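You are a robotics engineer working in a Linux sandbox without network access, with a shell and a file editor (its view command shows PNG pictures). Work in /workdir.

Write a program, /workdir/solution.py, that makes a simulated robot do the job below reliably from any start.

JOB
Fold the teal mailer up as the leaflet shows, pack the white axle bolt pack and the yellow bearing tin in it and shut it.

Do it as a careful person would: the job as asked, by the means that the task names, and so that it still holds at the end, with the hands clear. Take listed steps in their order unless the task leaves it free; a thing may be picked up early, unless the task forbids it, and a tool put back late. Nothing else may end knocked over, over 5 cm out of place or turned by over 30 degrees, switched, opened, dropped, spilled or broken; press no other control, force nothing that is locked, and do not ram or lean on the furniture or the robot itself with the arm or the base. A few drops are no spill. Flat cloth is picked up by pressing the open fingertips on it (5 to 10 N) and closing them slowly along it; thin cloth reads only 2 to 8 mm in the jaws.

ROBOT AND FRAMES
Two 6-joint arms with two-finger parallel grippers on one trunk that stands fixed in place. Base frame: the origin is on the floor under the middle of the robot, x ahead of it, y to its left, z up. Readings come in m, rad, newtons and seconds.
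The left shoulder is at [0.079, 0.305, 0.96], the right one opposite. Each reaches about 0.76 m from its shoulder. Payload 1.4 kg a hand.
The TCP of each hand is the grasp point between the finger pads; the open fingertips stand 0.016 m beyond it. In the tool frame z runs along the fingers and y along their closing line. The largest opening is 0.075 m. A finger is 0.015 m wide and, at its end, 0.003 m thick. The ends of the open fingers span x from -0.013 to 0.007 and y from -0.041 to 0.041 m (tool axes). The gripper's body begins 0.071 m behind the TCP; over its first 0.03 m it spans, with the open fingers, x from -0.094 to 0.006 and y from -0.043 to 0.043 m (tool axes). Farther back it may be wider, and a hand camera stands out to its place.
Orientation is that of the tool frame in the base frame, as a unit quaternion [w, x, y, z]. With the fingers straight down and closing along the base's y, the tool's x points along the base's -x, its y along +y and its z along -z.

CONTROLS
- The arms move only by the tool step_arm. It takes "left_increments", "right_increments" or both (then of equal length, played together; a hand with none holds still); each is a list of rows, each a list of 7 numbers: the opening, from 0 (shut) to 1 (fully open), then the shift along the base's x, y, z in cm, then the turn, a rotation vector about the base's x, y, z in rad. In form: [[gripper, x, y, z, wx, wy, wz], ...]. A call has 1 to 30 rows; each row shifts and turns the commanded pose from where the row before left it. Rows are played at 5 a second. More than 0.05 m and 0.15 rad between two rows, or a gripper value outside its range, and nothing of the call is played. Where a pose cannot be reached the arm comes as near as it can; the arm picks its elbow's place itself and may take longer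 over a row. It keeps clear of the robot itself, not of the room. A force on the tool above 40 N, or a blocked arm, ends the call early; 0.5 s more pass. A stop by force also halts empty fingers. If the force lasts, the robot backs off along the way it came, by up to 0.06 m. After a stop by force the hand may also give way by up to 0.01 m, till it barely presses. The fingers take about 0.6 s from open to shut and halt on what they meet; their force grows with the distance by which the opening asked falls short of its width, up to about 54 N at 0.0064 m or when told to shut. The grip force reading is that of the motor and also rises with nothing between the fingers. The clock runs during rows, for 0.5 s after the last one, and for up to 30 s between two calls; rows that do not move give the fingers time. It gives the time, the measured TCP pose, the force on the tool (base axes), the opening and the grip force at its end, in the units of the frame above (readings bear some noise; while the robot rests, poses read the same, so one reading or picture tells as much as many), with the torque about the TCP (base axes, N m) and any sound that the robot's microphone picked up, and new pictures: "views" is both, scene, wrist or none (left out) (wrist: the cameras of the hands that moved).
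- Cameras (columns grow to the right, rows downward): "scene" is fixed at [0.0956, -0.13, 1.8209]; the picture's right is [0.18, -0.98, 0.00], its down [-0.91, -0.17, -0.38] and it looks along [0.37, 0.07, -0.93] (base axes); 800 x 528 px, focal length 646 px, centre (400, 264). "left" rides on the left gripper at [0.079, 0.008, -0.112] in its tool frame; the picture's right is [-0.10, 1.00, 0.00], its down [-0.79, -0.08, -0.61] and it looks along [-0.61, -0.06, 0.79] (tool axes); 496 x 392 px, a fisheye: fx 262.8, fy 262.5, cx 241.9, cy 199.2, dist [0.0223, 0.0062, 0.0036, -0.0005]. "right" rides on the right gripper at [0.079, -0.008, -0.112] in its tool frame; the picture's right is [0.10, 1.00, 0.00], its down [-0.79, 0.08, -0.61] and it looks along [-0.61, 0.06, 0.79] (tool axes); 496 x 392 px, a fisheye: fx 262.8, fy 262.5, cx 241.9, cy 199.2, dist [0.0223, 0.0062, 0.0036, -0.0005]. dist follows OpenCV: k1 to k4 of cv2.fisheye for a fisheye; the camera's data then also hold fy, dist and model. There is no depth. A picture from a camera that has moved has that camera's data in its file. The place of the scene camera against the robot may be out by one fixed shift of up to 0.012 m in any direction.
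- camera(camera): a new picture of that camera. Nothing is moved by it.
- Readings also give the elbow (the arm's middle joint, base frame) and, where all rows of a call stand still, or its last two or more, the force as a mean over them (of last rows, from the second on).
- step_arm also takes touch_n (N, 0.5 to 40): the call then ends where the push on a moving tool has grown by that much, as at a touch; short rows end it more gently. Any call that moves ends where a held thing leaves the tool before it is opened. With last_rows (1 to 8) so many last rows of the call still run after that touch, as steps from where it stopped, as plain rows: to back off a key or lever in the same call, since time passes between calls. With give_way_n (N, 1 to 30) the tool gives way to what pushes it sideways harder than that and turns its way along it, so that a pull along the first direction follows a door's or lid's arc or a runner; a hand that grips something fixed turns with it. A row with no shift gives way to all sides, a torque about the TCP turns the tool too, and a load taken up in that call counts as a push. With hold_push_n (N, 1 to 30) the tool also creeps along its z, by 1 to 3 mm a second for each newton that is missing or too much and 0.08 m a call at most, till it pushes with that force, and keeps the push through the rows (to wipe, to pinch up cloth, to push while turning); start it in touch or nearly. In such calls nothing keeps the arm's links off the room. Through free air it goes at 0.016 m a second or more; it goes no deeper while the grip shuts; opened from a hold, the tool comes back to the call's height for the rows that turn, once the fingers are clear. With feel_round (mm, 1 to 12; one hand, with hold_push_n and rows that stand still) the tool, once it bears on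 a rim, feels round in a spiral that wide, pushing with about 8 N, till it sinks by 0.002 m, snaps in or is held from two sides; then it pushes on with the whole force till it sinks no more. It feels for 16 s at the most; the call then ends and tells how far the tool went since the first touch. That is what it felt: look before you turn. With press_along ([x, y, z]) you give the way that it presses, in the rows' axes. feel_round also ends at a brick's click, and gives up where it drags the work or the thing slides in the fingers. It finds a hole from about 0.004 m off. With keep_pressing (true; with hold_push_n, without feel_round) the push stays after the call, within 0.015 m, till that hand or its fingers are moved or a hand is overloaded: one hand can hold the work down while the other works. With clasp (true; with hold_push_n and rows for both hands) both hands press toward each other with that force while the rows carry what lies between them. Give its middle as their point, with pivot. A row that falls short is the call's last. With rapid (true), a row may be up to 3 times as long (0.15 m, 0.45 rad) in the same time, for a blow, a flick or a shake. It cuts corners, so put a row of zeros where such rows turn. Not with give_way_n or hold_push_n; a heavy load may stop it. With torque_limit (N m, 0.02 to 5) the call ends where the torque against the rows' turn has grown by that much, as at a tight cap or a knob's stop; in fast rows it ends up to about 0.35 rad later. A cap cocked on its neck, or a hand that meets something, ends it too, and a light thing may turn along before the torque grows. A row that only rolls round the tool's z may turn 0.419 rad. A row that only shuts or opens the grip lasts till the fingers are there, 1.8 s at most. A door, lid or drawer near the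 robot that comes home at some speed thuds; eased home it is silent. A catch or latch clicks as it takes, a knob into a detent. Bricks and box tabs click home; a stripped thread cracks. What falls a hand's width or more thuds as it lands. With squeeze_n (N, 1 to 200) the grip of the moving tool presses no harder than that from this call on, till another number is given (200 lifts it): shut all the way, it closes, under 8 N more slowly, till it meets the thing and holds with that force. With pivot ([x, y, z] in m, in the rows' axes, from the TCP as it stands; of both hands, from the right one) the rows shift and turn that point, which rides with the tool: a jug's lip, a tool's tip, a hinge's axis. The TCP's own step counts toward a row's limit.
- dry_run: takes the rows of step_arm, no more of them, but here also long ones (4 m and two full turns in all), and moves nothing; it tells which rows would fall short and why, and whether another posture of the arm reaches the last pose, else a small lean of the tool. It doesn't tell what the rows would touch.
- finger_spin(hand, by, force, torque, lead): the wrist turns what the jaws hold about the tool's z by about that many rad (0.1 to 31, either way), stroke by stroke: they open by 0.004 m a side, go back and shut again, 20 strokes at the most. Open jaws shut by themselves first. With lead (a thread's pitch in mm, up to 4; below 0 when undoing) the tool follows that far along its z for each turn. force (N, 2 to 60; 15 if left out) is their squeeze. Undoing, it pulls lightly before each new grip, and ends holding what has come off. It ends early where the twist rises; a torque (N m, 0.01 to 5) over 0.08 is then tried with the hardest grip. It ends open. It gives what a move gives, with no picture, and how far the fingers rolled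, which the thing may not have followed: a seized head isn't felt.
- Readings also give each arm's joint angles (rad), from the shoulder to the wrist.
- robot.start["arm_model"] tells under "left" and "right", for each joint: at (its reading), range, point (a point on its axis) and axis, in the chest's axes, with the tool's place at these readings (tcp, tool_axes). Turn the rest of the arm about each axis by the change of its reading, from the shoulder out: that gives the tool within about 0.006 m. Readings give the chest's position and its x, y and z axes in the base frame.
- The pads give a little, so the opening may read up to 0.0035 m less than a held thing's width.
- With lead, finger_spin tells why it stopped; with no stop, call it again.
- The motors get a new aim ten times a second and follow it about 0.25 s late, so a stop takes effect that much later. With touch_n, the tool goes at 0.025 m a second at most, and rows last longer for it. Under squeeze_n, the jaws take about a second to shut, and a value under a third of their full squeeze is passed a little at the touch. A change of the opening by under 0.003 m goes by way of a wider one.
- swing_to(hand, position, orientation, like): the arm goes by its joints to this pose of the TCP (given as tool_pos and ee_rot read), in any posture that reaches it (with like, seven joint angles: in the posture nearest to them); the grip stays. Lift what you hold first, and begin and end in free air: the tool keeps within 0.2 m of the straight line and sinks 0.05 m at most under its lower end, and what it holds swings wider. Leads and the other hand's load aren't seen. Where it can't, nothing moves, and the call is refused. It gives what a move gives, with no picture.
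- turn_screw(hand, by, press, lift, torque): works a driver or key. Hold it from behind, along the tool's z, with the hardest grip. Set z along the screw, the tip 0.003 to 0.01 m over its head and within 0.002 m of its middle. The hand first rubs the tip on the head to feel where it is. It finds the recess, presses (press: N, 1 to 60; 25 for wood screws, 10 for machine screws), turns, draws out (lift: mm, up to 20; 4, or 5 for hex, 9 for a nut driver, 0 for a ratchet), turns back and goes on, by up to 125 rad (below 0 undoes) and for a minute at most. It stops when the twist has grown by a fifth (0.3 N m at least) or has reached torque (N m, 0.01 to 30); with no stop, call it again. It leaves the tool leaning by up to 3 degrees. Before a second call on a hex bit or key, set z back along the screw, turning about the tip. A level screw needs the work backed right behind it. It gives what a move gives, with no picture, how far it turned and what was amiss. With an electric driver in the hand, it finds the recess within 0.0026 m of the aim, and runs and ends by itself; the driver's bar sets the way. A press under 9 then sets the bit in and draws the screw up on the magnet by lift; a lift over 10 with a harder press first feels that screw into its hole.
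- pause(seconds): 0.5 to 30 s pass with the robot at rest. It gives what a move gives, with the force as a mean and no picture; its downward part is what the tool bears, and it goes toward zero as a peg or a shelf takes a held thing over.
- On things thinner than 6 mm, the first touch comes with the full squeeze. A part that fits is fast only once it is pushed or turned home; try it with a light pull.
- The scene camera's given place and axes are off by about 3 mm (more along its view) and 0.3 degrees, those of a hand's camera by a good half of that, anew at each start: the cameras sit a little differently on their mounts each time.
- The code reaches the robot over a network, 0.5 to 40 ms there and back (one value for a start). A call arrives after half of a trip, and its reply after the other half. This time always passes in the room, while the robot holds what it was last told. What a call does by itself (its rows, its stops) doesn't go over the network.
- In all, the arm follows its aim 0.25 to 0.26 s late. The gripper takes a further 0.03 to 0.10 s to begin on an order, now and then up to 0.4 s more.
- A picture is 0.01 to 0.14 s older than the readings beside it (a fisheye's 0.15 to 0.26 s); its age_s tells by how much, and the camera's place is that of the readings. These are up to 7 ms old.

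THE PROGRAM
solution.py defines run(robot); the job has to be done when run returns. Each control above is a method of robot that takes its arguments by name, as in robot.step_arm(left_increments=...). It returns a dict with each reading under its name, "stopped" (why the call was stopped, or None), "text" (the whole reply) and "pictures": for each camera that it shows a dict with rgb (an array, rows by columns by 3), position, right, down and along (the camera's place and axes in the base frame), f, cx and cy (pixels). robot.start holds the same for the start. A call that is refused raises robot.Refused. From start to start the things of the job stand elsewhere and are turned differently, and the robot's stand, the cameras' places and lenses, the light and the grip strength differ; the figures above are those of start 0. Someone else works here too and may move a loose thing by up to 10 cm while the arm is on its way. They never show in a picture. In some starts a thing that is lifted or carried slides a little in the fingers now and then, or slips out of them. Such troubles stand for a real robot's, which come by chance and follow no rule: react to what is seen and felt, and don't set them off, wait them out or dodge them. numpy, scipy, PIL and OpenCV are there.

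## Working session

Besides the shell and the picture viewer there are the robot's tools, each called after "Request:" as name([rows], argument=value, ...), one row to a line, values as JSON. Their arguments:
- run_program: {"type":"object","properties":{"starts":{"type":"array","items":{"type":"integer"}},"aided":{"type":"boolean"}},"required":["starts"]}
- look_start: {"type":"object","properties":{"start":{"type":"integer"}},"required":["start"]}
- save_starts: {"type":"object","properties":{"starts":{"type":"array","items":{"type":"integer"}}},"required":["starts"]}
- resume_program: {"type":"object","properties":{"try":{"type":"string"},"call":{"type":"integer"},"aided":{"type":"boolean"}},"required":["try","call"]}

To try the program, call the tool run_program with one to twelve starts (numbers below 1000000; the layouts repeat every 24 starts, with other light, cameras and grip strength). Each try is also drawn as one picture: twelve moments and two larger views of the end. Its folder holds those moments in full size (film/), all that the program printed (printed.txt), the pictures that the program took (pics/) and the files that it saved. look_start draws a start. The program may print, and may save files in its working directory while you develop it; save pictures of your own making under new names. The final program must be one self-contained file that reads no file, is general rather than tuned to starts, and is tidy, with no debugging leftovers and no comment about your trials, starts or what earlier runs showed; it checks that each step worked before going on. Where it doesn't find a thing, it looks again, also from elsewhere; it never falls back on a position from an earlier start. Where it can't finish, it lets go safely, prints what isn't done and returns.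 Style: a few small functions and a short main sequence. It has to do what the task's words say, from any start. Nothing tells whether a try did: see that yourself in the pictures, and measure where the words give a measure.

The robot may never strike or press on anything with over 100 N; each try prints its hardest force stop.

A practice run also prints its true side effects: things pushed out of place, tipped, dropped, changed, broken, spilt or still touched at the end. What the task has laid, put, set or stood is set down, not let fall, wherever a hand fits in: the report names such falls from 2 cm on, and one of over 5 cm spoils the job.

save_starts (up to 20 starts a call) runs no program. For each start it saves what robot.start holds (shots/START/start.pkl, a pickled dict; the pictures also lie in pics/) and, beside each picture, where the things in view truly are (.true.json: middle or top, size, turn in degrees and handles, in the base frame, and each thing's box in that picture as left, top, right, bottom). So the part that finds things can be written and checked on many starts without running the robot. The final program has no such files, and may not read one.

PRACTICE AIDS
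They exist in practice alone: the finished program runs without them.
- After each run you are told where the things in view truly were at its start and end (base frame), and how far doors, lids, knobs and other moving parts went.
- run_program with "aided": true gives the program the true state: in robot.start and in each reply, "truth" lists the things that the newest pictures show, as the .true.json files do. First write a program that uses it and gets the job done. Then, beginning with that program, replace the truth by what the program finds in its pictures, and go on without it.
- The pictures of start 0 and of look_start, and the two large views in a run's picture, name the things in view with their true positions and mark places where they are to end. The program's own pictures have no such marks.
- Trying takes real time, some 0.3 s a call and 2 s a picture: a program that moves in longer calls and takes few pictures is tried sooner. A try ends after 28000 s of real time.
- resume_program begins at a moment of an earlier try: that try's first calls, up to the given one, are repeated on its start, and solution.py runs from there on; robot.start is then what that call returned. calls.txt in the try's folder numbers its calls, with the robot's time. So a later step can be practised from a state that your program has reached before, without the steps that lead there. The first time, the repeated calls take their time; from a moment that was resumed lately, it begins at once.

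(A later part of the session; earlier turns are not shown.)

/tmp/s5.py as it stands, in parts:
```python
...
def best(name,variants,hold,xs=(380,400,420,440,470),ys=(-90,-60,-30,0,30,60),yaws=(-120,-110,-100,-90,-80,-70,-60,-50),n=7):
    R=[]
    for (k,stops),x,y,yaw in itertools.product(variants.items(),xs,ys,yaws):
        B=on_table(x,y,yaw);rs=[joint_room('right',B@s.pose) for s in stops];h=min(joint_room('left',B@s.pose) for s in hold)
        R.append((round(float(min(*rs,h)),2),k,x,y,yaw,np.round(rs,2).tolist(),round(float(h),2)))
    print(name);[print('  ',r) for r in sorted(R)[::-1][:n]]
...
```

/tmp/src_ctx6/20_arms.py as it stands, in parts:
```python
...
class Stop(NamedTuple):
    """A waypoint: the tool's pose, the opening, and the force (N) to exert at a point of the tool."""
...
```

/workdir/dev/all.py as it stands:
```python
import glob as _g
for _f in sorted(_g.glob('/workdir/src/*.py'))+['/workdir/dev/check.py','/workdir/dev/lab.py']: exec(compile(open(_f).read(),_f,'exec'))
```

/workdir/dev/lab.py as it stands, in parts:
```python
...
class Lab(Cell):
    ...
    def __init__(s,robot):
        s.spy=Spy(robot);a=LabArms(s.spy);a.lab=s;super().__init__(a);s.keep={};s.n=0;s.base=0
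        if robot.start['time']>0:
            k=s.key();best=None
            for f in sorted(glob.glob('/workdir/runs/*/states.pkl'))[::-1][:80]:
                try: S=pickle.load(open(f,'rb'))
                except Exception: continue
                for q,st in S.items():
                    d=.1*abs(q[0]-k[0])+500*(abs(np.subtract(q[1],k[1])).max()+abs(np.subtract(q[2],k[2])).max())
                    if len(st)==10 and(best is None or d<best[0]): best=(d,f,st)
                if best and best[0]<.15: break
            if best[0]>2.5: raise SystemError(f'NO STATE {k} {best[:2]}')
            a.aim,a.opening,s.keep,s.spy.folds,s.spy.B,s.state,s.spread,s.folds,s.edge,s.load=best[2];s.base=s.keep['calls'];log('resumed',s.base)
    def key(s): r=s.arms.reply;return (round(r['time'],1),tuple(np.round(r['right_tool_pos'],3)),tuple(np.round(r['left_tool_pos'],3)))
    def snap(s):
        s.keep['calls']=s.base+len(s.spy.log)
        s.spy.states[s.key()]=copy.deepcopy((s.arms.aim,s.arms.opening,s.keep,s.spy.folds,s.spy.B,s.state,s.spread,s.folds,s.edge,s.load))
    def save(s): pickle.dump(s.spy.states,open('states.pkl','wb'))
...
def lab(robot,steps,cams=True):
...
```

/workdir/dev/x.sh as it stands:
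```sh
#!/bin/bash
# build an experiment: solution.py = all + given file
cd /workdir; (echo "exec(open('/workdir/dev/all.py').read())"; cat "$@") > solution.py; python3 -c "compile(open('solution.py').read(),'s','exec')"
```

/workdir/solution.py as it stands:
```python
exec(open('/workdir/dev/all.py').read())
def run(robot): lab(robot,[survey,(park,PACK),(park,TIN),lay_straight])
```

Request:
run_program(starts=[0,3,13], aided=true)

```text
start 0: the program crashed; ended at 82 s after 66 calls; force stops 0; side effects: none; picture: runs/046_start0/film.png
truly, at the start (base frame, m): teal mailer middle [0.464, -0.208, 0.741], turned -88.0 degrees; white axle bolt pack middle [0.382, -0.481, 0.751], turned 13.0 degrees; teal mailer inside top [0.468, -0.208, 0.743], turned -88.0 degrees; yellow bearing tin middle [0.441, 0.241, 0.75], turned -148.0 degrees; teal mailer right front ear middle [0.38, -0.334, 0.741], turned to -0.0 degrees (shut 90.0, open 0.0); teal mailer right inner wall middle [0.472, -0.401, 0.741], turned to 0.0 degrees (shut 90.0, open 0.0); teal mailer right wall top middle [0.471, -0.369, 0.741], turned to 0.0 degrees (shut 90.0, open 0.0); teal mailer right outer wall middle [0.47, -0.336, 0.741], turned to 0.0 degrees (shut 90.0, open 0.0); paste pot middle [0.626, -0.535, 0.761], turned -100.0 degrees
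truly, at the end (base frame, m): teal mailer middle [0.464, -0.208, 0.741], turned -88.0 degrees; white axle bolt pack middle [0.382, -0.481, 0.751], turned 13.0 degrees; teal mailer inside top [0.468, -0.208, 0.743], turned -88.0 degrees; yellow bearing tin middle [0.577, 0.39, 0.75], turned -167.0 degrees; teal mailer front wall middle [0.374, -0.211, 0.741], turned to 0.0 degrees (shut 90.0, open 0.0); teal mailer back wall middle [0.556, -0.204, 0.741], turned to -0.0 degrees (shut 90.0, open 0.0); teal mailer right outer wall middle [0.47, -0.336, 0.741], turned to 0.0 degrees (shut 90.0, open 0.0); teal mailer right front ear middle [0.38, -0.334, 0.741], turned to -0.0 degrees (shut 90.0, open 0.0); teal mailer left outer wall middle [0.459, -0.08, 0.741], turned to 0.0 degrees (shut 90.0, open 0.0); teal mailer left front ear middle [0.37, -0.089, 0.741], turned to -0.0 degrees (shut 90.0, open 0.0); teal mailer right wall top middle [0.471, -0.369, 0.741], turned to 0.0 degrees (shut 90.0, open 0.0); teal mailer left wall top middle [0.458, -0.047, 0.741], turned to 0.0 degrees (shut 90.0, open 0.0); teal mailer right back ear middle [0.559, -0.326, 0.741], turned to 0.0 degrees (shut 90.0, open 0.0); teal mailer left back ear middle [0.549, -0.082, 0.741], turned to 0.0 degrees (shut 90.0, open 0.0); teal mailer right inner wall middle [0.472, -0.401, 0.741], turned to 0.0 degrees (shut 90.0, open 0.0); teal mailer left inner wall middle [0.457, -0.015, 0.741], turned to 0.0 degrees (shut 90.0, open 0.0)
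truly, parts that move: teal mailer right front ear turns from 90 (shut) to 0 (open) degrees: -0 at the start, -0 to -0 on the way, -0 at the end; teal mailer right inner wall turns from 90 (shut) to 0 (open) degrees: 0 at the start, 0 to 0 on the way, 0 at the end; teal mailer right wall top turns from 90 (shut) to 0 (open) degrees: 0 at the start, 0 to 0 on the way, 0 at the end; teal mailer right outer wall turns from 90 (shut) to 0 (open) degrees: 0 at the start, 0 to 0 on the way, 0 at the end; teal mailer front wall turns from 90 (shut) to 0 (open) degrees: 0 at the start, 0 to 0 on the way, 0 at the end; teal mailer right back ear turns from 90 (shut) to 0 (open) degrees: 0 at the start, 0 to 0 on the way, 0 at the end; teal mailer left inner wall turns from 90 (shut) to 0 (open) degrees: 0 at the start, 0 to 0 on the way, 0 at the end; teal mailer back wall turns from 90 (shut) to 0 (open) degrees: -0 at the start, -0 to -0 on the way, -0 at the end
FAILED in park PicklingError("Can't pickle <class '<run_path>.Stop'>: import of module '<run_path>' failed")
Traceback (most recent call last):
  File "solution.py", line 2, in run
    def run(robot): lab(robot,[survey,(park,PACK),(park,TIN),lay_straight])
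                    ~~~^^^^^^^^^^^^^^^^^^^^^^^^^^^^^^^^^^^^^^^^^^^^^^^^^^^^
  File "/workdir/dev/lab.py", line 83, in lab
    c.save()
    ~~~~~~^^
  File "/workdir/dev/lab.py", line 54, in save
    def save(s): pickle.dump(s.spy.states,open('states.pkl','wb'))
                 ~~~~~~~~~~~^^^^^^^^^^^^^^^^^^^^^^^^^^^^^^^^^^^^^^
_pickle.PicklingError: Can't pickle <class '<run_path>.Stop'>: import of module '<run_path>' failed

start 3: the program crashed; ended at 47 s after 33 calls; force stops 0; side effects: none; picture: runs/046_start3/film.png
truly, at the start (base frame, m): teal mailer middle [0.503, 0.061, 0.741], turned 168.0 degrees; white axle bolt pack middle [0.374, -0.32, 0.751], turned -26.0 degrees; teal mailer inside top [0.502, 0.057, 0.743], turned 168.0 degrees; yellow bearing tin middle [0.438, 0.344, 0.75], turned -52.0 degrees; teal mailer right front ear middle [0.401, 0.174, 0.741], turned to -0.0 degrees (shut 90.0, open 0.0); teal mailer right lid wing middle [0.359, -0.095, 0.741], turned to 0.0 degrees (shut 90.0, open 0.0); teal mailer right wall top middle [0.345, 0.094, 0.741], turned to 0.0 degrees (shut 90.0, open 0.0); teal mailer right inner wall middle [0.314, 0.101, 0.741], turned to 0.0 degrees (shut 90.0, open 0.0); teal mailer right outer wall middle [0.377, 0.087, 0.741], turned to 0.0 degrees (shut 90.0, open 0.0); teal mailer right back ear middle [0.365, -0.002, 0.741], turned to 0.0 degrees (shut 90.0, open 0.0); teal mailer front wall middle [0.521, 0.15, 0.741], turned to 0.0 degrees (shut 90.0, open 0.0); teal mailer lid middle [0.466, -0.116, 0.741], turned to -0.0 degrees (shut 90.0, open 0.0); teal mailer tuck flap middle [0.448, -0.2, 0.741], turned to -0.0 degrees (shut 90.0, open 0.0); teal mailer back wall middle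 [0.484, -0.028, 0.741], turned to -0.0 degrees (shut 90.0, open 0.0); teal mailer left lid wing middle [0.572, -0.139, 0.741], turned to 0.0 degrees (shut 90.0, open 0.0); teal mailer left front ear middle [0.641, 0.124, 0.741], turned to -0.0 degrees (shut 90.0, open 0.0)
truly, at the end (base frame, m): teal mailer middle [0.503, 0.061, 0.741], turned 168.0 degrees; white axle bolt pack middle [0.395, -0.496, 0.751], turned 0.0 degrees; teal mailer inside top [0.502, 0.057, 0.743], turned 168.0 degrees; yellow bearing tin middle [0.438, 0.344, 0.75], turned -52.0 degrees; teal mailer right front ear middle [0.401, 0.174, 0.741], turned to -0.0 degrees (shut 90.0, open 0.0); teal mailer front wall middle [0.521, 0.15, 0.741], turned to 0.0 degrees (shut 90.0, open 0.0); teal mailer right outer wall middle [0.377, 0.087, 0.741], turned to 0.0 degrees (shut 90.0, open 0.0); teal mailer right wall top middle [0.345, 0.094, 0.741], turned to 0.0 degrees (shut 90.0, open 0.0); teal mailer right inner wall middle [0.314, 0.101, 0.741], turned to 0.0 degrees (shut 90.0, open 0.0); teal mailer right back ear middle [0.365, -0.002, 0.741], turned to 0.0 degrees (shut 90.0, open 0.0); teal mailer left front ear middle [0.641, 0.124, 0.741], turned to -0.0 degrees (shut 90.0, open 0.0); teal mailer back wall middle [0.484, -0.028, 0.741], turned to -0.0 degrees (shut 90.0, open 0.0); teal mailer left outer wall middle [0.628, 0.035, 0.741], turned to 0.0 degrees (shut 90.0, open 0.0); teal mailer tuck flap middle [0.448, -0.2, 0.741], turned to -0.0 degrees (shut 90.0, open 0.0); teal mailer left wall top middle [0.66, 0.028, 0.741], turned to 0.0 degrees (shut 90.0, open 0.0); teal mailer right lid wing middle [0.359, -0.095, 0.741], turned to 0.0 degrees (shut 90.0, open 0.0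)
truly, parts that move: teal mailer right front ear turns from 90 (shut) to 0 (open) degrees: -0 at the start, -0 to -0 on the way, -0 at the end; teal mailer right lid wing turns from 90 (shut) to 0 (open) degrees: 0 at the start, 0 to 0 on the way, 0 at the end; teal mailer right wall top turns from 90 (shut) to 0 (open) degrees: 0 at the start, 0 to 0 on the way, 0 at the end; teal mailer right inner wall turns from 90 (shut) to 0 (open) degrees: 0 at the start, 0 to 0 on the way, 0 at the end; teal mailer right outer wall turns from 90 (shut) to 0 (open) degrees: 0 at the start, 0 to 0 on the way, 0 at the end; teal mailer right back ear turns from 90 (shut) to 0 (open) degrees: 0 at the start, 0 to 0 on the way, 0 at the end; teal mailer front wall turns from 90 (shut) to 0 (open) degrees: 0 at the start, 0 to 0 on the way, 0 at the end; teal mailer lid turns from 90 (shut) to 0 (open) degrees: -0 at the start, -0 to -0 on the way, -0 at the end
FAILED in park PicklingError("Can't pickle <class '<run_path>.Stop'>: import of module '<run_path>' failed")
Traceback (most recent call last):
  File "solution.py", line 2, in run
    def run(robot): lab(robot,[survey,(park,PACK),(park,TIN),lay_straight])
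                    ~~~^^^^^^^^^^^^^^^^^^^^^^^^^^^^^^^^^^^^^^^^^^^^^^^^^^^^
  File "/workdir/dev/lab.py", line 83, in lab
    c.save()
    ~~~~~~^^
  File "/workdir/dev/lab.py", line 54, in save
    def save(s): pickle.dump(s.spy.states,open('states.pkl','wb'))
                 ~~~~~~~~~~~^^^^^^^^^^^^^^^^^^^^^^^^^^^^^^^^^^^^^^
_pickle.PicklingError: Can't pickle <class '<run_path>.Stop'>: import of module '<run_path>' failed

start 13: the program crashed; ended at 45 s after 34 calls; force stops 0; side effects: none; picture: runs/046_start13/film.png
truly, at the start (base frame, m): teal mailer middle [0.459, 0.045, 0.741], turned -95.0 degrees; white axle bolt pack middle [0.505, -0.324, 0.751], turned 34.0 degrees; teal mailer inside top [0.463, 0.045, 0.743], turned -95.0 degrees; yellow bearing tin middle [0.44, 0.318, 0.75], turned -172.0 degrees; teal mailer right front ear middle [0.36, -0.07, 0.741], turned to -0.0 degrees (shut 90.0, open 0.0); teal mailer right inner wall middle [0.444, -0.148, 0.741], turned to 0.0 degrees (shut 90.0, open 0.0); teal mailer right wall top middle [0.446, -0.115, 0.741], turned to 0.0 degrees (shut 90.0, open 0.0); teal mailer right outer wall middle [0.449, -0.083, 0.741], turned to 0.0 degrees (shut 90.0, open 0.0); teal mailer front wall middle [0.369, 0.052, 0.741], turned to 0.0 degrees (shut 90.0, open 0.0); teal mailer right back ear middle [0.539, -0.084, 0.741], turned to 0.0 degrees (shut 90.0, open 0.0); teal mailer back wall middle [0.55, 0.038, 0.741], turned to -0.0 degrees (shut 90.0, open 0.0); teal mailer left front ear middle [0.379, 0.174, 0.741], turned to -0.0 degrees (shut 90.0, open 0.0); teal mailer right lid wing middle [0.632, -0.078, 0.741], turned to 0.0 degrees (shut 90.0, open 0.0); teal mailer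 left outer wall middle [0.469, 0.172, 0.741], turned to 0.0 degrees (shut 90.0, open 0.0); teal mailer left inner wall middle [0.474, 0.237, 0.741], turned to 0.0 degrees (shut 90.0, open 0.0); teal mailer lid middle [0.639, 0.031, 0.741], turned to -0.0 degrees (shut 90.0, open 0.0)
truly, at the end (base frame, m): teal mailer middle [0.459, 0.045, 0.741], turned -95.0 degrees; white axle bolt pack middle [0.418, -0.498, 0.751], turned -1.0 degrees; teal mailer inside top [0.463, 0.045, 0.743], turned -95.0 degrees; yellow bearing tin middle [0.44, 0.318, 0.75], turned -172.0 degrees; teal mailer left outer wall middle [0.469, 0.172, 0.741], turned to 0.0 degrees (shut 90.0, open 0.0); teal mailer left wall top middle [0.472, 0.205, 0.741], turned to 0.0 degrees (shut 90.0, open 0.0); teal mailer left front ear middle [0.379, 0.174, 0.741], turned to -0.0 degrees (shut 90.0, open 0.0); teal mailer left inner wall middle [0.474, 0.237, 0.741], turned to 0.0 degrees (shut 90.0, open 0.0); teal mailer left back ear middle [0.558, 0.16, 0.741], turned to 0.0 degrees (shut 90.0, open 0.0); teal mailer front wall middle [0.369, 0.052, 0.741], turned to 0.0 degrees (shut 90.0, open 0.0); teal mailer back wall middle [0.55, 0.038, 0.741], turned to -0.0 degrees (shut 90.0, open 0.0); teal mailer left lid wing middle [0.649, 0.139, 0.741], turned to 0.0 degrees (shut 90.0, open 0.0); teal mailer lid middle [0.639, 0.031, 0.741], turned to -0.0 degrees (shut 90.0, open 0.0); teal mailer right front ear middle [0.36, -0.07, 0.741], turned to -0.0 degrees (shut 90.0, open 0.0); teal mailer right outer wall middle [0.449, -0.083, 0.741], turned to 0.0 degrees (shut 90.0, open 0.0); teal mailer right back ear middle [0.539, -0.084, 0.741], turned to 0.0 degrees (shut 90.0, open 0.0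)
truly, parts that move: teal mailer right front ear turns from 90 (shut) to 0 (open) degrees: -0 at the start, -0 to -0 on the way, -0 at the end; teal mailer right inner wall turns from 90 (shut) to 0 (open) degrees: 0 at the start, 0 to 0 on the way, 0 at the end; teal mailer right wall top turns from 90 (shut) to 0 (open) degrees: 0 at the start, 0 to 0 on the way, 0 at the end; teal mailer right outer wall turns from 90 (shut) to 0 (open) degrees: 0 at the start, 0 to 0 on the way, 0 at the end; teal mailer front wall turns from 90 (shut) to 0 (open) degrees: 0 at the start, 0 to 0 on the way, 0 at the end; teal mailer right back ear turns from 90 (shut) to 0 (open) degrees: 0 at the start, 0 to 0 on the way, 0 at the end; teal mailer back wall turns from 90 (shut) to 0 (open) degrees: -0 at the start, -0 to -0 on the way, -0 at the end; teal mailer left front ear turns from 90 (shut) to 0 (open) degrees: -0 at the start, -0 to -0 on the way, -0 at the end
FAILED in park PicklingError("Can't pickle <class '<run_path>.Stop'>: import of module '<run_path>' failed")
Traceback (most recent call last):
  File "solution.py", line 2, in run
    def run(robot): lab(robot,[survey,(park,PACK),(park,TIN),lay_straight])
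                    ~~~^^^^^^^^^^^^^^^^^^^^^^^^^^^^^^^^^^^^^^^^^^^^^^^^^^^^
  File "/workdir/dev/lab.py", line 83, in lab
    c.save()
    ~~~~~~^^
  File "/workdir/dev/lab.py", line 54, in save
    def save(s): pickle.dump(s.spy.states,open('states.pkl','wb'))
                 ~~~~~~~~~~~^^^^^^^^^^^^^^^^^^^^^^^^^^^^^^^^^^^^^^
_pickle.PicklingError: Can't pickle <class '<run_path>.Stop'>: import of module '<run_path>' failed
```

```bash
cd /workdir; python3 - <<'E'
p='dev/lab.py';s=open(p).read()
s=s.replace("s.state,s.spread,s.folds,s.edge,s.load))","s.state,s.spread,s.folds,s.edge,s.load and (s.load[0],tuple(s.load[1]))))")
s=s.replace("s.edge,s.load=best[2];","s.edge,s.load=best[2];s.load=s.load and (s.load[0],Stop(*s.load[1]));")
open(p,'w').write(s)
E
for s in 0 3 13; do echo "-- $s"; grep -v "^ *File\|^    \|Traceback" runs/046_start$s/log.txt | cut -c1-170; done
```

```text
-- 0
== survey from call 0 place [0. 0. 0.]
  look6 l 0.93 moved(9,-4,2) box(-4,-8,-2) 
  look7 r 0.95 moved(-3,-7,-1) box(-0,-2,-1) 
  look10 l 0.96 moved(-0,0,0) box(0,-2,-1) 
  look11 r 0.94 moved(1,-1,-0) box(-0,-1,-0) 
  look14 l 0.89 moved(0,-0,-0) box(-0,-1,-0) 
  look15 r 0.94 moved(-0,-1,-0) box(-0,-0,-0) 
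  look16 s 0.97 moved(-1,1,-0) box(1,-1,-0) 
== park white axle bolt pack from call 16 place [ 465. -207.  272.]
== park yellow bearing tin from call 17 place [ 465. -207.  272.]
#26 t30 at y [440. 242.  -2.]: l[-450,-3,11] w75 F[0,-1,-2]
#38 t45 at y [522. 268.  -2.]: l[-472,80,12] w75 F[0,0,-2]
  | 41 stopped in row 8 (left hand): the held thing left the tool; the commanded pose is now the measured one
#43 t52 down: l[-592,142,12] w0 F[1,0,0]
#55 t68 at y [526. 380.   2.]: l[-586,90,13] w75 F[0,-3,0]
#59 t73 down: l[-595,140,13] w54 F[0,2,-2]
v/lab.py", line 79, in lab
_pickle.PicklingError: Can't pickle <class '<run_path>.Stop'>: import of module '<run_path>' failed

-- 3
== survey from call 0 place [0. 0. 0.]
  look6 l 0.94 moved(1,-14,0) box(-2,5,-0) 
  look7 r 0.95 moved(-3,2,1) box(1,3,-1) 
  look10 l 0.95 moved(0,-0,-0) box(0,3,-0) 
  look11 r 0.94 moved(-1,0,0) box(2,3,-1) 
  look14 l 0.96 moved(-0,0,0) box(2,3,-1) 
  look15 r 0.94 moved(-0,-0,-0) box(2,3,-1) 
  look16 s 0.93 moved(0,2,-1) box(2,0,-0) 
== park white axle bolt pack from call 16 place [505.  61. 168.]
#25 t35 at w [ 376. -324.  154.]: r[44,403,11] w75 F[0,1,-2]
#29 t41 down: r[-12,574,16] w43 F[-1,1,-6]
v/lab.py", line 79, in lab
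_pickle.PicklingError: Can't pickle <class '<run_path>.Stop'>: import of module '<run_path>' failed

-- 13
== survey from call 0 place [0. 0. 0.]
  look6 l 0.95 moved(-13,-6,-1) box(3,0,1) 
  look7 r 0.95 moved(0,2,1) box(2,-2,-0) 
  look10 l 0.96 moved(-1,1,1) box(3,-3,-1) 
  look11 r 0.95 moved(0,-0,-0) box(2,-3,-1) 
  look14 l 0.95 moved(0,0,0) box(2,-3,-1) 
  look15 r 0.95 moved(-0,-0,-0) box(2,-3,-1) 
  look16 s 0.97 moved(2,0,-0) box(1,-3,-1) 
== park white axle bolt pack from call 16 place [462.  45. 266.]
#22 t29 at w [ 510. -324.   34.]: r[363,81,13] w75 F[0,1,-1]
#26 t36 down: r[550,9,18] w43 F[2,4,-8]
v/lab.py", line 79, in lab
_pickle.PicklingError: Can't pickle <class '<run_path>.Stop'>: import of module '<run_path>' failed
```

Request:
run_program(starts=[0,3], aided=true)

```text
start 0: the program ran to its end; ended at 98 s after 77 calls; force stops 0; side effects: none; picture: runs/047_start0/film.png
truly, at the start (base frame, m): teal mailer middle [0.464, -0.208, 0.741], turned -88.0 degrees; white axle bolt pack middle [0.382, -0.481, 0.751], turned 13.0 degrees; teal mailer inside top [0.468, -0.208, 0.743], turned -88.0 degrees; yellow bearing tin middle [0.441, 0.241, 0.75], turned -148.0 degrees; teal mailer right front ear middle [0.38, -0.334, 0.741], turned to -0.0 degrees (shut 90.0, open 0.0); teal mailer right inner wall middle [0.472, -0.401, 0.741], turned to 0.0 degrees (shut 90.0, open 0.0); teal mailer right wall top middle [0.471, -0.369, 0.741], turned to 0.0 degrees (shut 90.0, open 0.0); teal mailer right outer wall middle [0.47, -0.336, 0.741], turned to 0.0 degrees (shut 90.0, open 0.0); paste pot middle [0.626, -0.535, 0.761], turned -100.0 degrees
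truly, at the end (base frame, m): teal mailer middle [0.413, -0.016, 0.742], turned -92.0 degrees; white axle bolt pack middle [0.382, -0.481, 0.751], turned 13.0 degrees; teal mailer inside top [0.417, -0.017, 0.743], turned -92.0 degrees; yellow bearing tin middle [0.578, 0.387, 0.75], turned -139.0 degrees; teal mailer right outer wall middle [0.409, -0.144, 0.742], turned to 0.0 degrees (shut 90.0, open 0.0); teal mailer right wall top middle [0.408, -0.177, 0.742], turned to -0.1 degrees (shut 90.0, open 0.0); teal mailer left outer wall middle [0.417, 0.112, 0.742], turned to 0.0 degrees (shut 90.0, open 0.0); teal mailer left wall top middle [0.418, 0.144, 0.742], turned to -0.2 degrees (shut 90.0, open 0.0); teal mailer right inner wall middle [0.407, -0.21, 0.742], turned to 0.1 degrees (shut 90.0, open 0.0); teal mailer left front ear middle [0.327, 0.108, 0.742], turned to 0.0 degrees (shut 90.0, open 0.0); teal mailer left inner wall middle [0.419, 0.177, 0.742], turned to 0.2 degrees (shut 90.0, open 0.0); teal mailer right front ear middle [0.32, -0.136, 0.742], turned to 0.0 degrees (shut 90.0, open 0.0); teal mailer right back ear middle [0.499, -0.141, 0.742], turned to 0.1 degrees (shut 90.0, open 0.0); teal mailer left back ear middle [0.506, 0.103, 0.742], turned to 0.0 degrees (shut 90.0, open 0.0); teal mailer front wall middle [0.322, -0.014, 0.742], turned to 0.1 degrees (shut 90.0, open 0.0); teal mailer back wall middle [0.504, -0.019, 0.741], turned to -0.0 degrees (shut 90.0, open 0.0)
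truly, parts that move: teal mailer right front ear turns from 90 (shut) to 0 (open) degrees: -0 at the start, -0 to -0 on the way, 0 at the end; teal mailer right inner wall turns from 90 (shut) to 0 (open) degrees: 0 at the start, 0 to 0.3 on the way, 0.1 at the end; teal mailer right wall top turns from 90 (shut) to 0 (open) degrees: 0 at the start, -0.1 to 0.2 on the way, -0.1 at the end; teal mailer right outer wall turns from 90 (shut) to 0 (open) degrees: 0 at the start, 0 to 0 on the way, 0 at the end; teal mailer front wall turns from 90 (shut) to 0 (open) degrees: 0 at the start, 0 to 0.1 on the way, 0.1 at the end; teal mailer right back ear turns from 90 (shut) to 0 (open) degrees: 0 at the start, 0 to 0.1 on the way, 0.1 at the end; teal mailer left inner wall turns from 90 (shut) to 0 (open) degrees: 0 at the start, 0 to 0.2 on the way, 0.2 at the end; teal mailer back wall turns from 90 (shut) to 0 (open) degrees: -0 at the start, -0 to -0 on the way, -0 at the end
done 77

start 3: the program ran to its end; ended at 129 s after 92 calls; force stops 0; side effects: none; picture: runs/047_start3/film.png
truly, at the start (base frame, m): teal mailer middle [0.503, 0.061, 0.741], turned 168.0 degrees; white axle bolt pack middle [0.374, -0.32, 0.751], turned -26.0 degrees; teal mailer inside top [0.502, 0.057, 0.743], turned 168.0 degrees; yellow bearing tin middle [0.438, 0.344, 0.75], turned -52.0 degrees; teal mailer right front ear middle [0.401, 0.174, 0.741], turned to -0.0 degrees (shut 90.0, open 0.0); teal mailer right lid wing middle [0.359, -0.095, 0.741], turned to 0.0 degrees (shut 90.0, open 0.0); teal mailer right wall top middle [0.345, 0.094, 0.741], turned to 0.0 degrees (shut 90.0, open 0.0); teal mailer right inner wall middle [0.314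, 0.101, 0.741], turned to 0.0 degrees (shut 90.0, open 0.0); teal mailer right outer wall middle [0.377, 0.087, 0.741], turned to 0.0 degrees (shut 90.0, open 0.0); teal mailer right back ear middle [0.365, -0.002, 0.741], turned to 0.0 degrees (shut 90.0, open 0.0); teal mailer front wall middle [0.521, 0.15, 0.741], turned to 0.0 degrees (shut 90.0, open 0.0); teal mailer lid middle [0.466, -0.116, 0.741], turned to -0.0 degrees (shut 90.0, open 0.0); teal mailer tuck flap middle [0.448, -0.2, 0.741], turned to -0.0 degrees (shut 90.0, open 0.0); teal mailer back wall middle [0.484, -0.028, 0.741], turned to -0.0 degrees (shut 90.0, open 0.0); teal mailer left lid wing middle [0.572, -0.139, 0.741], turned to 0.0 degrees (shut 90.0, open 0.0); teal mailer left front ear middle [0.641, 0.124, 0.741], turned to -0.0 degrees (shut 90.0, open 0.0)
truly, at the end (base frame, m): teal mailer middle [0.411, 0.012, 0.742], turned -94.0 degrees; white axle bolt pack middle [0.396, -0.496, 0.751], turned 0.0 degrees; teal mailer inside top [0.415, 0.012, 0.743], turned -94.0 degrees; yellow bearing tin middle [0.575, 0.391, 0.75], turned -58.0 degrees; teal mailer right outer wall middle [0.402, -0.116, 0.742], turned to 0.0 degrees (shut 90.0, open 0.0); teal mailer right wall top middle [0.4, -0.148, 0.742], turned to -0.1 degrees (shut 90.0, open 0.0); teal mailer left outer wall middle [0.42, 0.14, 0.742], turned to 0.0 degrees (shut 90.0, open 0.0); teal mailer left wall top middle [0.423, 0.173, 0.742], turned to -0.1 degrees (shut 90.0, open 0.0); teal mailer right inner wall middle [0.398, -0.181, 0.742], turned to 0.1 degrees (shut 90.0, open 0.0); teal mailer left front ear middle [0.33, 0.141, 0.742], turned to 0.4 degrees (shut 90.0, open 0.0); teal mailer left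 inner wall middle [0.425, 0.205, 0.742], turned to 0.1 degrees (shut 90.0, open 0.0); teal mailer right front ear middle [0.313, -0.103, 0.742], turned to 0.3 degrees (shut 90.0, open 0.0); teal mailer right back ear middle [0.492, -0.116, 0.742], turned to 0.4 degrees (shut 90.0, open 0.0); teal mailer left back ear middle [0.509, 0.128, 0.742], turned to 0.1 degrees (shut 90.0, open 0.0); teal mailer front wall middle [0.321, 0.019, 0.742], turned to 0.2 degrees (shut 90.0, open 0.0); teal mailer back wall middle [0.502, 0.006, 0.742], turned to -0.0 degrees (shut 90.0, open 0.0)
truly, parts that move: teal mailer right front ear turns from 90 (shut) to 0 (open) degrees: -0 at the start, -0 to 0.3 on the way, 0.3 at the end; teal mailer right lid wing turns from 90 (shut) to 0 (open) degrees: 0 at the start, 0 to 0.3 on the way, 0.1 at the end; teal mailer right wall top turns from 90 (shut) to 0 (open) degrees: 0 at the start, -0.2 to 0 on the way, -0.1 at the end; teal mailer right inner wall turns from 90 (shut) to 0 (open) degrees: 0 at the start, 0 to 0.2 on the way, 0.1 at the end; teal mailer right outer wall turns from 90 (shut) to 0 (open) degrees: 0 at the start, 0 to 0.1 on the way, 0 at the end; teal mailer right back ear turns from 90 (shut) to 0 (open) degrees: 0 at the start, 0 to 0.4 on the way, 0.4 at the end; teal mailer front wall turns from 90 (shut) to 0 (open) degrees: 0 at the start, 0 to 0.2 on the way, 0.2 at the end; teal mailer lid turns from 90 (shut) to 0 (open) degrees: -0 at the start, -0 to -0 on the way, 0 at the end
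done 92
```

```bash
cd /workdir; cat > dev/full.py <<'E'
def run(robot): lab(robot,[survey,(park,PACK),(park,TIN),lay_straight,fold_front,fold_back,(build_side,'right'),(build_side,'left'),(stow,PACK),(stow,TIN),fold_wings,shut])
E
dev/x.sh dev/full.py; sed -n '/lay_straight/,$p' runs/047_start3/log.txt | cut -c1-150
```

```text
== lay_straight from call 50 place [505.  61. 168.]
  look51 s 0.97 moved(-0,0,-0) box(2,0,0) 
#53 t77 pressed: l[-53,-89,5] w0 F[-6,1,-11] r[-3,263,6] w0 F[3,2,-11]
#54 t82 dragged: l[180,-58,4] w0 F[8,2,-11] r[-76,174,9] w0 F[-5,-6,-12]
  look57 s 0.05 FAIL moved(0,0,-0) box(-69,22,-21) 
  look59 s 0.89 moved(-1,-0,-0) box(2,-0,0) 
#61 t92 pressed: l[-193,-1,5] w0 F[-4,4,-11] r[106,194,7] w0 F[0,0,-12]
#62 t96 dragged: l[-75,-79,4] w0 F[5,-1,-9] r[-68,272,10] w0 F[-10,3,-14]
  look65 s 0.15 FAIL moved(0,0,0) box(-28,3,-11) 
  look67 s 0.94 moved(-0,-1,-0) box(1,-2,0) 
#69 t105 pressed: l[-193,1,3] w0 F[1,-1,-11] r[199,-9,6] w0 F[-3,3,-12]
#70 t107 dragged: l[-171,-17,3] w0 F[4,-2,-12] r[214,21,5] w0 F[1,8,-12]
  look73 s 0.94 moved(-16,8,-6) box(-0,-2,1) 
#75 t113 pressed: l[-193,0,3] w0 F[0,1,-10] r[192,2,6] w0 F[0,-1,-11]
#76 t115 dragged: l[-184,-8,4] w0 F[5,-3,-10] r[199,8,6] w0 F[3,2,-11]
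  look79 s 0.95 moved(-12,7,-5) box(-0,-2,1) 
  look82 l 0.93 moved(0,-0,0) box(-1,-2,0) 
  look83 r 0.93 moved(-0,0,0) box(-0,-2,0) 
  look86 l 0.91 moved(-0,0,0) box(0,-2,0) 
  look87 r 0.91 moved(0,0,-0) box(-0,-2,0) 
  look90 l 0.93 moved(0,0,-0) box(-0,-3,0) 
  look91 r 0.90 moved(-0,-0,0) box(-0,-2,0) 
  look92 s 0.97 moved(0,0,-0) box(-0,-3,0) 
```

Request:
run_program(starts=[0,4,13,17], aided=true)

```text
start 0: the program ran to its end; ended at 382 s after 198 calls; force stops 0; side effects: mailer front is still touched; picture: runs/048_start0/film.png
truly, at the start (base frame, m): teal mailer middle [0.464, -0.208, 0.741], turned -88.0 degrees; white axle bolt pack middle [0.382, -0.481, 0.751], turned 13.0 degrees; teal mailer inside top [0.468, -0.208, 0.743], turned -88.0 degrees; yellow bearing tin middle [0.441, 0.241, 0.75], turned -148.0 degrees; teal mailer right front ear middle [0.38, -0.334, 0.741], turned to -0.0 degrees (shut 90.0, open 0.0); teal mailer right inner wall middle [0.472, -0.401, 0.741], turned to 0.0 degrees (shut 90.0, open 0.0); teal mailer right wall top middle [0.471, -0.369, 0.741], turned to 0.0 degrees (shut 90.0, open 0.0); teal mailer right outer wall middle [0.47, -0.336, 0.741], turned to 0.0 degrees (shut 90.0, open 0.0); paste pot middle [0.626, -0.535, 0.761], turned -100.0 degrees
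truly, at the end (base frame, m): teal mailer middle [0.405, -0.001, 0.742], turned -89.0 degrees; white axle bolt pack middle [0.382, -0.481, 0.751], turned 13.0 degrees; teal mailer inside top [0.409, -0.001, 0.743], turned -89.0 degrees; yellow bearing tin middle [0.578, 0.388, 0.75], turned -139.0 degrees; teal mailer front wall middle [0.34, -0.003, 0.771], turned to 83.6 degrees (shut 90.0, open 0.0); teal mailer left front ear middle [0.337, 0.12, 0.769], turned to -1.0 degrees (shut 90.0, open 0.0); teal mailer right inner wall middle [0.41, -0.194, 0.742], turned to 0.1 degrees (shut 90.0, open 0.0); teal mailer right wall top middle [0.409, -0.162, 0.742], turned to -0.1 degrees (shut 90.0, open 0.0); teal mailer right outer wall middle [0.408, -0.129, 0.742], turned to 0.0 degrees (shut 90.0, open 0.0); teal mailer left outer wall middle [0.402, 0.127, 0.742], turned to 0.2 degrees (shut 90.0, open 0.0); teal mailer right back ear middle [0.451, -0.095, 0.777], turned to 90.2 degrees (shut 90.0, open 0.0); teal mailer right front ear middle [0.369, -0.092, 0.773], turned to 99.7 degrees (shut 90.0, open 0.0); teal mailer right lid wing middle [0.501, -0.107, 0.858], turned to 9.9 degrees (shut 90.0, open 0.0); teal mailer left wall top middle [0.401, 0.16, 0.742], turned to -0.5 degrees (shut 90.0, open 0.0); teal mailer back wall middle [0.475, 0.001, 0.77], turned to 72.2 degrees (shut 90.0, open 0.0); teal mailer left back ear middle [0.478, 0.122, 0.766], turned to -13.4 degrees (shut 90.0, open 0.0)
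truly, parts that move: teal mailer right front ear turns from 90 (shut) to 0 (open) degrees: -0 at the start, -14.1 to 166.8 on the way, 99.7 at the end; teal mailer right inner wall turns from 90 (shut) to 0 (open) degrees: 0 at the start, 0 to 0.3 on the way, 0.1 at the end; teal mailer right wall top turns from 90 (shut) to 0 (open) degrees: 0 at the start, -0.2 to 0.8 on the way, -0.1 at the end; teal mailer right outer wall turns from 90 (shut) to 0 (open) degrees: 0 at the start, -0.1 to 0.7 on the way, 0 at the end; teal mailer front wall turns from 90 (shut) to 0 (open) degrees: 0 at the start, 0 to 141.6 on the way, 83.6 at the end; teal mailer right back ear turns from 90 (shut) to 0 (open) degrees: 0 at the start, -28.6 to 151.4 on the way, 90.2 at the end; teal mailer left inner wall turns from 90 (shut) to 0 (open) degrees: 0 at the start, 0 to 1.8 on the way, 0.4 at the end; teal mailer back wall turns from 90 (shut) to 0 (open) degrees: -0 at the start, -0.1 to 148.2 on the way, 72.2 at the end
FAILED in build_side Trouble('the mailer does not look as it should')

start 4: the program ran to its end; ended at 293 s after 163 calls; force stops 1, the hardest at 40 N; side effects: mailer front is still touched; picture: runs/048_start4/film.png
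truly, at the start (base frame, m): teal mailer middle [0.408, -0.007, 0.741], turned -87.0 degrees; white axle bolt pack middle [0.44, -0.298, 0.751], turned -17.0 degrees; teal mailer inside top [0.412, -0.006, 0.743], turned -87.0 degrees; yellow bearing tin middle [0.468, 0.393, 0.75], turned 156.0 degrees; teal mailer right front ear middle [0.325, -0.133, 0.741], turned to -0.0 degrees (shut 90.0, open 0.0); teal mailer left inner wall middle [0.398, 0.186, 0.741], turned to 0.0 degrees (shut 90.0, open 0.0); teal mailer front wall middle [0.318, -0.011, 0.741], turned to 0.0 degrees (shut 90.0, open 0.0); teal mailer left wall top middle [0.4, 0.154, 0.741], turned to 0.0 degrees (shut 90.0, open 0.0); teal mailer left front ear middle [0.313, 0.111, 0.741], turned to -0.0 degrees (shut 90.0, open 0.0); teal mailer left outer wall middle [0.402, 0.121, 0.741], turned to 0.0 degrees (shut 90.0, open 0.0); teal mailer right outer wall middle [0.415, -0.134, 0.741], turned to 0.0 degrees (shut 90.0, open 0.0); teal mailer right wall top middle [0.417, -0.167, 0.741], turned to 0.0 degrees (shut 90.0, open 0.0); teal mailer right inner wall middle [0.418, -0.199, 0.741], turned to 0.0 degrees (shut 90.0, open 0.0); teal mailer left back ear middle [0.492, 0.12, 0.741], turned to 0.0 degrees (shut 90.0, open 0.0); teal mailer right back ear middle [0.504, -0.124, 0.741], turned to 0.0 degrees (shut 90.0, open 0.0); teal mailer back wall middle [0.499, -0.002, 0.741], turned to -0.0 degrees (shut 90.0, open 0.0)
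truly, at the end (base frame, m): teal mailer middle [0.404, 0.003, 0.742], turned -89.0 degrees; white axle bolt pack middle [0.393, -0.501, 0.751], turned 1.0 degrees; teal mailer inside top [0.408, 0.003, 0.743], turned -89.0 degrees; yellow bearing tin middle [0.574, 0.39, 0.75], turned 143.0 degrees; teal mailer front wall middle [0.339, 0.002, 0.771], turned to 84.2 degrees (shut 90.0, open 0.0); teal mailer left front ear middle [0.335, 0.124, 0.769], turned to -6.1 degrees (shut 90.0, open 0.0); teal mailer right inner wall middle [0.407, -0.19, 0.742], turned to 0.0 degrees (shut 90.0, open 0.0); teal mailer right wall top middle [0.406, -0.158, 0.742], turned to 0.0 degrees (shut 90.0, open 0.0); teal mailer right outer wall middle [0.406, -0.125, 0.742], turned to 0.0 degrees (shut 90.0, open 0.0); teal mailer left outer wall middle [0.402, 0.131, 0.742], turned to 0.1 degrees (shut 90.0, open 0.0); teal mailer right back ear middle [0.449, -0.093, 0.777], turned to 86.8 degrees (shut 90.0, open 0.0); teal mailer right front ear middle [0.368, -0.087, 0.772], turned to 102.3 degrees (shut 90.0, open 0.0); teal mailer right lid wing middle [0.498, -0.104, 0.858], turned to 9.4 degrees (shut 90.0, open 0.0); teal mailer left wall top middle [0.401, 0.164, 0.742], turned to -0.4 degrees (shut 90.0, open 0.0); teal mailer back wall middle [0.474, 0.004, 0.77], turned to 72.9 degrees (shut 90.0, open 0.0); teal mailer left inner wall middle [0.401, 0.196, 0.742], turned to 0.4 degrees (shut 90.0, open 0.0)
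truly, parts that move: teal mailer right front ear turns from 90 (shut) to 0 (open) degrees: -0 at the start, -17.7 to 170.9 on the way, 102.3 at the end; teal mailer left inner wall turns from 90 (shut) to 0 (open) degrees: 0 at the start, 0 to 1 on the way, 0.4 at the end; teal mailer front wall turns from 90 (shut) to 0 (open) degrees: 0 at the start, 0 to 142.6 on the way, 84.2 at the end; teal mailer left wall top turns from 90 (shut) to 0 (open) degrees: 0 at the start, -0.4 to 1.3 on the way, -0.4 at the end; teal mailer left front ear turns from 90 (shut) to 0 (open) degrees: -0 at the start, -17.7 to -0 on the way, -6.1 at the end; teal mailer left outer wall turns from 90 (shut) to 0 (open) degrees: 0 at the start, 0 to 3.2 on the way, 0.1 at the end; teal mailer right outer wall turns from 90 (shut) to 0 (open) degrees: 0 at the start, 0 to 0.5 on the way, 0 at the end; teal mailer right wall top turns from 90 (shut) to 0 (open) degrees: 0 at the start, 0 to 0 on the way, 0 at the end
FAILED in build_side Trouble('the mailer does not look as it should')

start 13: the program ran to its end; ended at 222 s after 156 calls; force stops 7, the hardest at 42 N; side effects: mailer is still touched; picture: runs/048_start13/film.png
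truly, at the start (base frame, m): teal mailer middle [0.459, 0.045, 0.741], turned -95.0 degrees; white axle bolt pack middle [0.505, -0.324, 0.751], turned 34.0 degrees; teal mailer inside top [0.463, 0.045, 0.743], turned -95.0 degrees; yellow bearing tin middle [0.44, 0.318, 0.75], turned -172.0 degrees; teal mailer right front ear middle [0.36, -0.07, 0.741], turned to -0.0 degrees (shut 90.0, open 0.0); teal mailer right inner wall middle [0.444, -0.148, 0.741], turned to 0.0 degrees (shut 90.0, open 0.0); teal mailer right wall top middle [0.446, -0.115, 0.741], turned to 0.0 degrees (shut 90.0, open 0.0); teal mailer right outer wall middle [0.449, -0.083, 0.741], turned to 0.0 degrees (shut 90.0, open 0.0); teal mailer front wall middle [0.369, 0.052, 0.741], turned to 0.0 degrees (shut 90.0, open 0.0); teal mailer right back ear middle [0.539, -0.084, 0.741], turned to 0.0 degrees (shut 90.0, open 0.0); teal mailer back wall middle [0.55, 0.038, 0.741], turned to -0.0 degrees (shut 90.0, open 0.0); teal mailer left front ear middle [0.379, 0.174, 0.741], turned to -0.0 degrees (shut 90.0, open 0.0); teal mailer right lid wing middle [0.632, -0.078, 0.741], turned to 0.0 degrees (shut 90.0, open 0.0); teal mailer left outer wall middle [0.469, 0.172, 0.741], turned to 0.0 degrees (shut 90.0, open 0.0); teal mailer left inner wall middle [0.474, 0.237, 0.741], turned to 0.0 degrees (shut 90.0, open 0.0); teal mailer lid middle [0.639, 0.031, 0.741], turned to -0.0 degrees (shut 90.0, open 0.0)
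truly, at the end (base frame, m): teal mailer middle [0.543, -0.02, 0.741], turned -84.0 degrees; teal mailer inside top [0.547, -0.02, 0.743], turned -84.0 degrees; yellow bearing tin middle [0.604, 0.393, 0.75], turned -175.0 degrees; teal mailer front wall middle [0.452, -0.03, 0.742], turned to 0.3 degrees (shut 90.0, open 0.0); teal mailer right front ear middle [0.467, -0.152, 0.742], turned to 0.2 degrees (shut 90.0, open 0.0); teal mailer right outer wall middle [0.557, -0.147, 0.742], turned to 0.0 degrees (shut 90.0, open 0.0); teal mailer right wall top middle [0.561, -0.18, 0.742], turned to -0.1 degrees (shut 90.0, open 0.0); teal mailer left front ear middle [0.44, 0.091, 0.742], turned to 0.6 degrees (shut 90.0, open 0.0); teal mailer left inner wall middle [0.521, 0.172, 0.742], turned to 0.1 degrees (shut 90.0, open 0.0); teal mailer back wall middle [0.633, -0.01, 0.741], turned to -0.0 degrees (shut 90.0, open 0.0); teal mailer left wall top middle [0.524, 0.14, 0.742], turned to -0.1 degrees (shut 90.0, open 0.0); teal mailer left outer wall middle [0.528, 0.107, 0.742], turned to 0.0 degrees (shut 90.0, open 0.0); teal mailer right inner wall middle [0.564, -0.212, 0.742], turned to 0.1 degrees (shut 90.0, open 0.0); teal mailer right back ear middle [0.646, -0.131, 0.742], turned to 0.1 degrees (shut 90.0, open 0.0); teal mailer left back ear middle [0.618, 0.112, 0.742], turned to 0.1 degrees (shut 90.0, open 0.0); teal mailer lid middle [0.722, 0.0, 0.742], turned to 0.1 degrees (shut 90.0, open 0.0)
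truly, parts that move: teal mailer right front ear turns from 90 (shut) to 0 (open) degrees: -0 at the start, -0 to 0.2 on the way, 0.2 at the end; teal mailer right inner wall turns from 90 (shut) to 0 (open) degrees: 0 at the start, 0 to 0.2 on the way, 0.1 at the end; teal mailer right wall top turns from 90 (shut) to 0 (open) degrees: 0 at the start, -0.2 to 0 on the way, -0.1 at the end; teal mailer right outer wall turns from 90 (shut) to 0 (open) degrees: 0 at the start, 0 to 0.3 on the way, 0 at the end; teal mailer front wall turns from 90 (shut) to 0 (open) degrees: 0 at the start, 0 to 0.3 on the way, 0.3 at the end; teal mailer right back ear turns from 90 (shut) to 0 (open) degrees: 0 at the start, 0 to 0.1 on the way, 0.1 at the end; teal mailer back wall turns from 90 (shut) to 0 (open) degrees: -0 at the start, -0.3 to -0 on the way, -0 at the end; teal mailer left front ear turns from 90 (shut) to 0 (open) degrees: -0 at the start, -0 to 0.6 on the way, 0.6 at the end
FAILED in fold_front Trouble('the front wall does not stand')

start 17: the program ran to its end; ended at 346 s after 184 calls; force stops 0; side effects: mailer front is still touched; picture: runs/048_start17/film.png
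truly, at the start (base frame, m): teal mailer middle [0.435, -0.026, 0.741], turned -84.0 degrees; white axle bolt pack middle [0.382, -0.457, 0.751], turned 125.0 degrees; teal mailer inside top [0.439, -0.026, 0.743], turned -84.0 degrees; yellow bearing tin middle [0.396, 0.294, 0.75], turned -65.0 degrees; teal mailer left front ear middle [0.333, 0.085, 0.741], turned to -0.0 degrees (shut 90.0, open 0.0); teal mailer front wall middle [0.345, -0.036, 0.741], turned to 0.0 degrees (shut 90.0, open 0.0); teal mailer left outer wall middle [0.421, 0.101, 0.741], turned to 0.0 degrees (shut 90.0, open 0.0); teal mailer left wall top middle [0.418, 0.133, 0.741], turned to 0.0 degrees (shut 90.0, open 0.0); teal mailer left inner wall middle [0.414, 0.166, 0.741], turned to 0.0 degrees (shut 90.0, open 0.0); paste pot middle [0.576, -0.485, 0.761], turned -100.0 degrees; teal mailer left back ear middle [0.511, 0.105, 0.741], turned to 0.0 degrees (shut 90.0, open 0.0); teal mailer right front ear middle [0.36, -0.158, 0.741], turned to -0.0 degrees (shut 90.0, open 0.0); teal mailer back wall middle [0.526, -0.016, 0.741], turned to -0.0 degrees (shut 90.0, open 0.0); teal mailer right outer wall middle [0.45, -0.154, 0.741], turned to 0.0 degrees (shut 90.0, open 0.0); lube dropper middle [0.676, -0.49, 0.779], turned 90.0 degrees; teal mailer right inner wall middle [0.457, -0.218, 0.741], turned to 0.0 degrees (shut 90.0, open 0.0)
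truly, at the end (base frame, m): teal mailer middle [0.406, -0.001, 0.742], turned -89.0 degrees; white axle bolt pack middle [0.398, -0.505, 0.751], turned 179.0 degrees; teal mailer inside top [0.41, -0.001, 0.743], turned -89.0 degrees; yellow bearing tin middle [0.578, 0.392, 0.75], turned -64.0 degrees; teal mailer front wall middle [0.342, -0.002, 0.771], turned to 85.1 degrees (shut 90.0, open 0.0); teal mailer left front ear middle [0.336, 0.12, 0.769], turned to -8.8 degrees (shut 90.0, open 0.0); teal mailer right inner wall middle [0.408, -0.195, 0.742], turned to 0.1 degrees (shut 90.0, open 0.0); teal mailer right wall top middle [0.408, -0.162, 0.742], turned to -0.1 degrees (shut 90.0, open 0.0); teal mailer right outer wall middle [0.407, -0.129, 0.742], turned to 0.0 degrees (shut 90.0, open 0.0); teal mailer left outer wall middle [0.405, 0.127, 0.742], turned to 0.2 degrees (shut 90.0, open 0.0); teal mailer right back ear middle [0.45, -0.097, 0.777], turned to 87.7 degrees (shut 90.0, open 0.0); teal mailer right front ear middle [0.37, -0.092, 0.772], turned to 100.1 degrees (shut 90.0, open 0.0); teal mailer right lid wing middle [0.499, -0.109, 0.858], turned to 10.5 degrees (shut 90.0, open 0.0); teal mailer left wall top middle [0.404, 0.16, 0.742], turned to -0.2 degrees (shut 90.0, open 0.0); teal mailer back wall middle [0.476, -0.001, 0.77], turned to 73.1 degrees (shut 90.0, open 0.0); teal mailer left back ear middle [0.481, 0.121, 0.766], turned to -16.0 degrees (shut 90.0, open 0.0)
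truly, parts that move: teal mailer left front ear turns from 90 (shut) to 0 (open) degrees: -0 at the start, -21 to -0 on the way, -8.8 at the end; teal mailer front wall turns from 90 (shut) to 0 (open) degrees: 0 at the start, 0 to 143.8 on the way, 85.1 at the end; teal mailer left outer wall turns from 90 (shut) to 0 (open) degrees: 0 at the start, 0 to 3.2 on the way, 0.2 at the end; teal mailer left wall top turns from 90 (shut) to 0 (open) degrees: 0 at the start, -0.2 to 1.2 on the way, -0.2 at the end; teal mailer left inner wall turns from 90 (shut) to 0 (open) degrees: 0 at the start, 0 to 0.9 on the way, 0.2 at the end; teal mailer left back ear turns from 90 (shut) to 0 (open) degrees: 0 at the start, -33.6 to 1.3 on the way, -16 at the end; teal mailer right front ear turns from 90 (shut) to 0 (open) degrees: -0 at the start, -21 to 167.4 on the way, 100.1 at the end; teal mailer back wall turns from 90 (shut) to 0 (open) degrees: -0 at the start, -0 to 89 on the way, 73.1 at the end
FAILED in build_side Trouble('the mailer does not look as it should')
```

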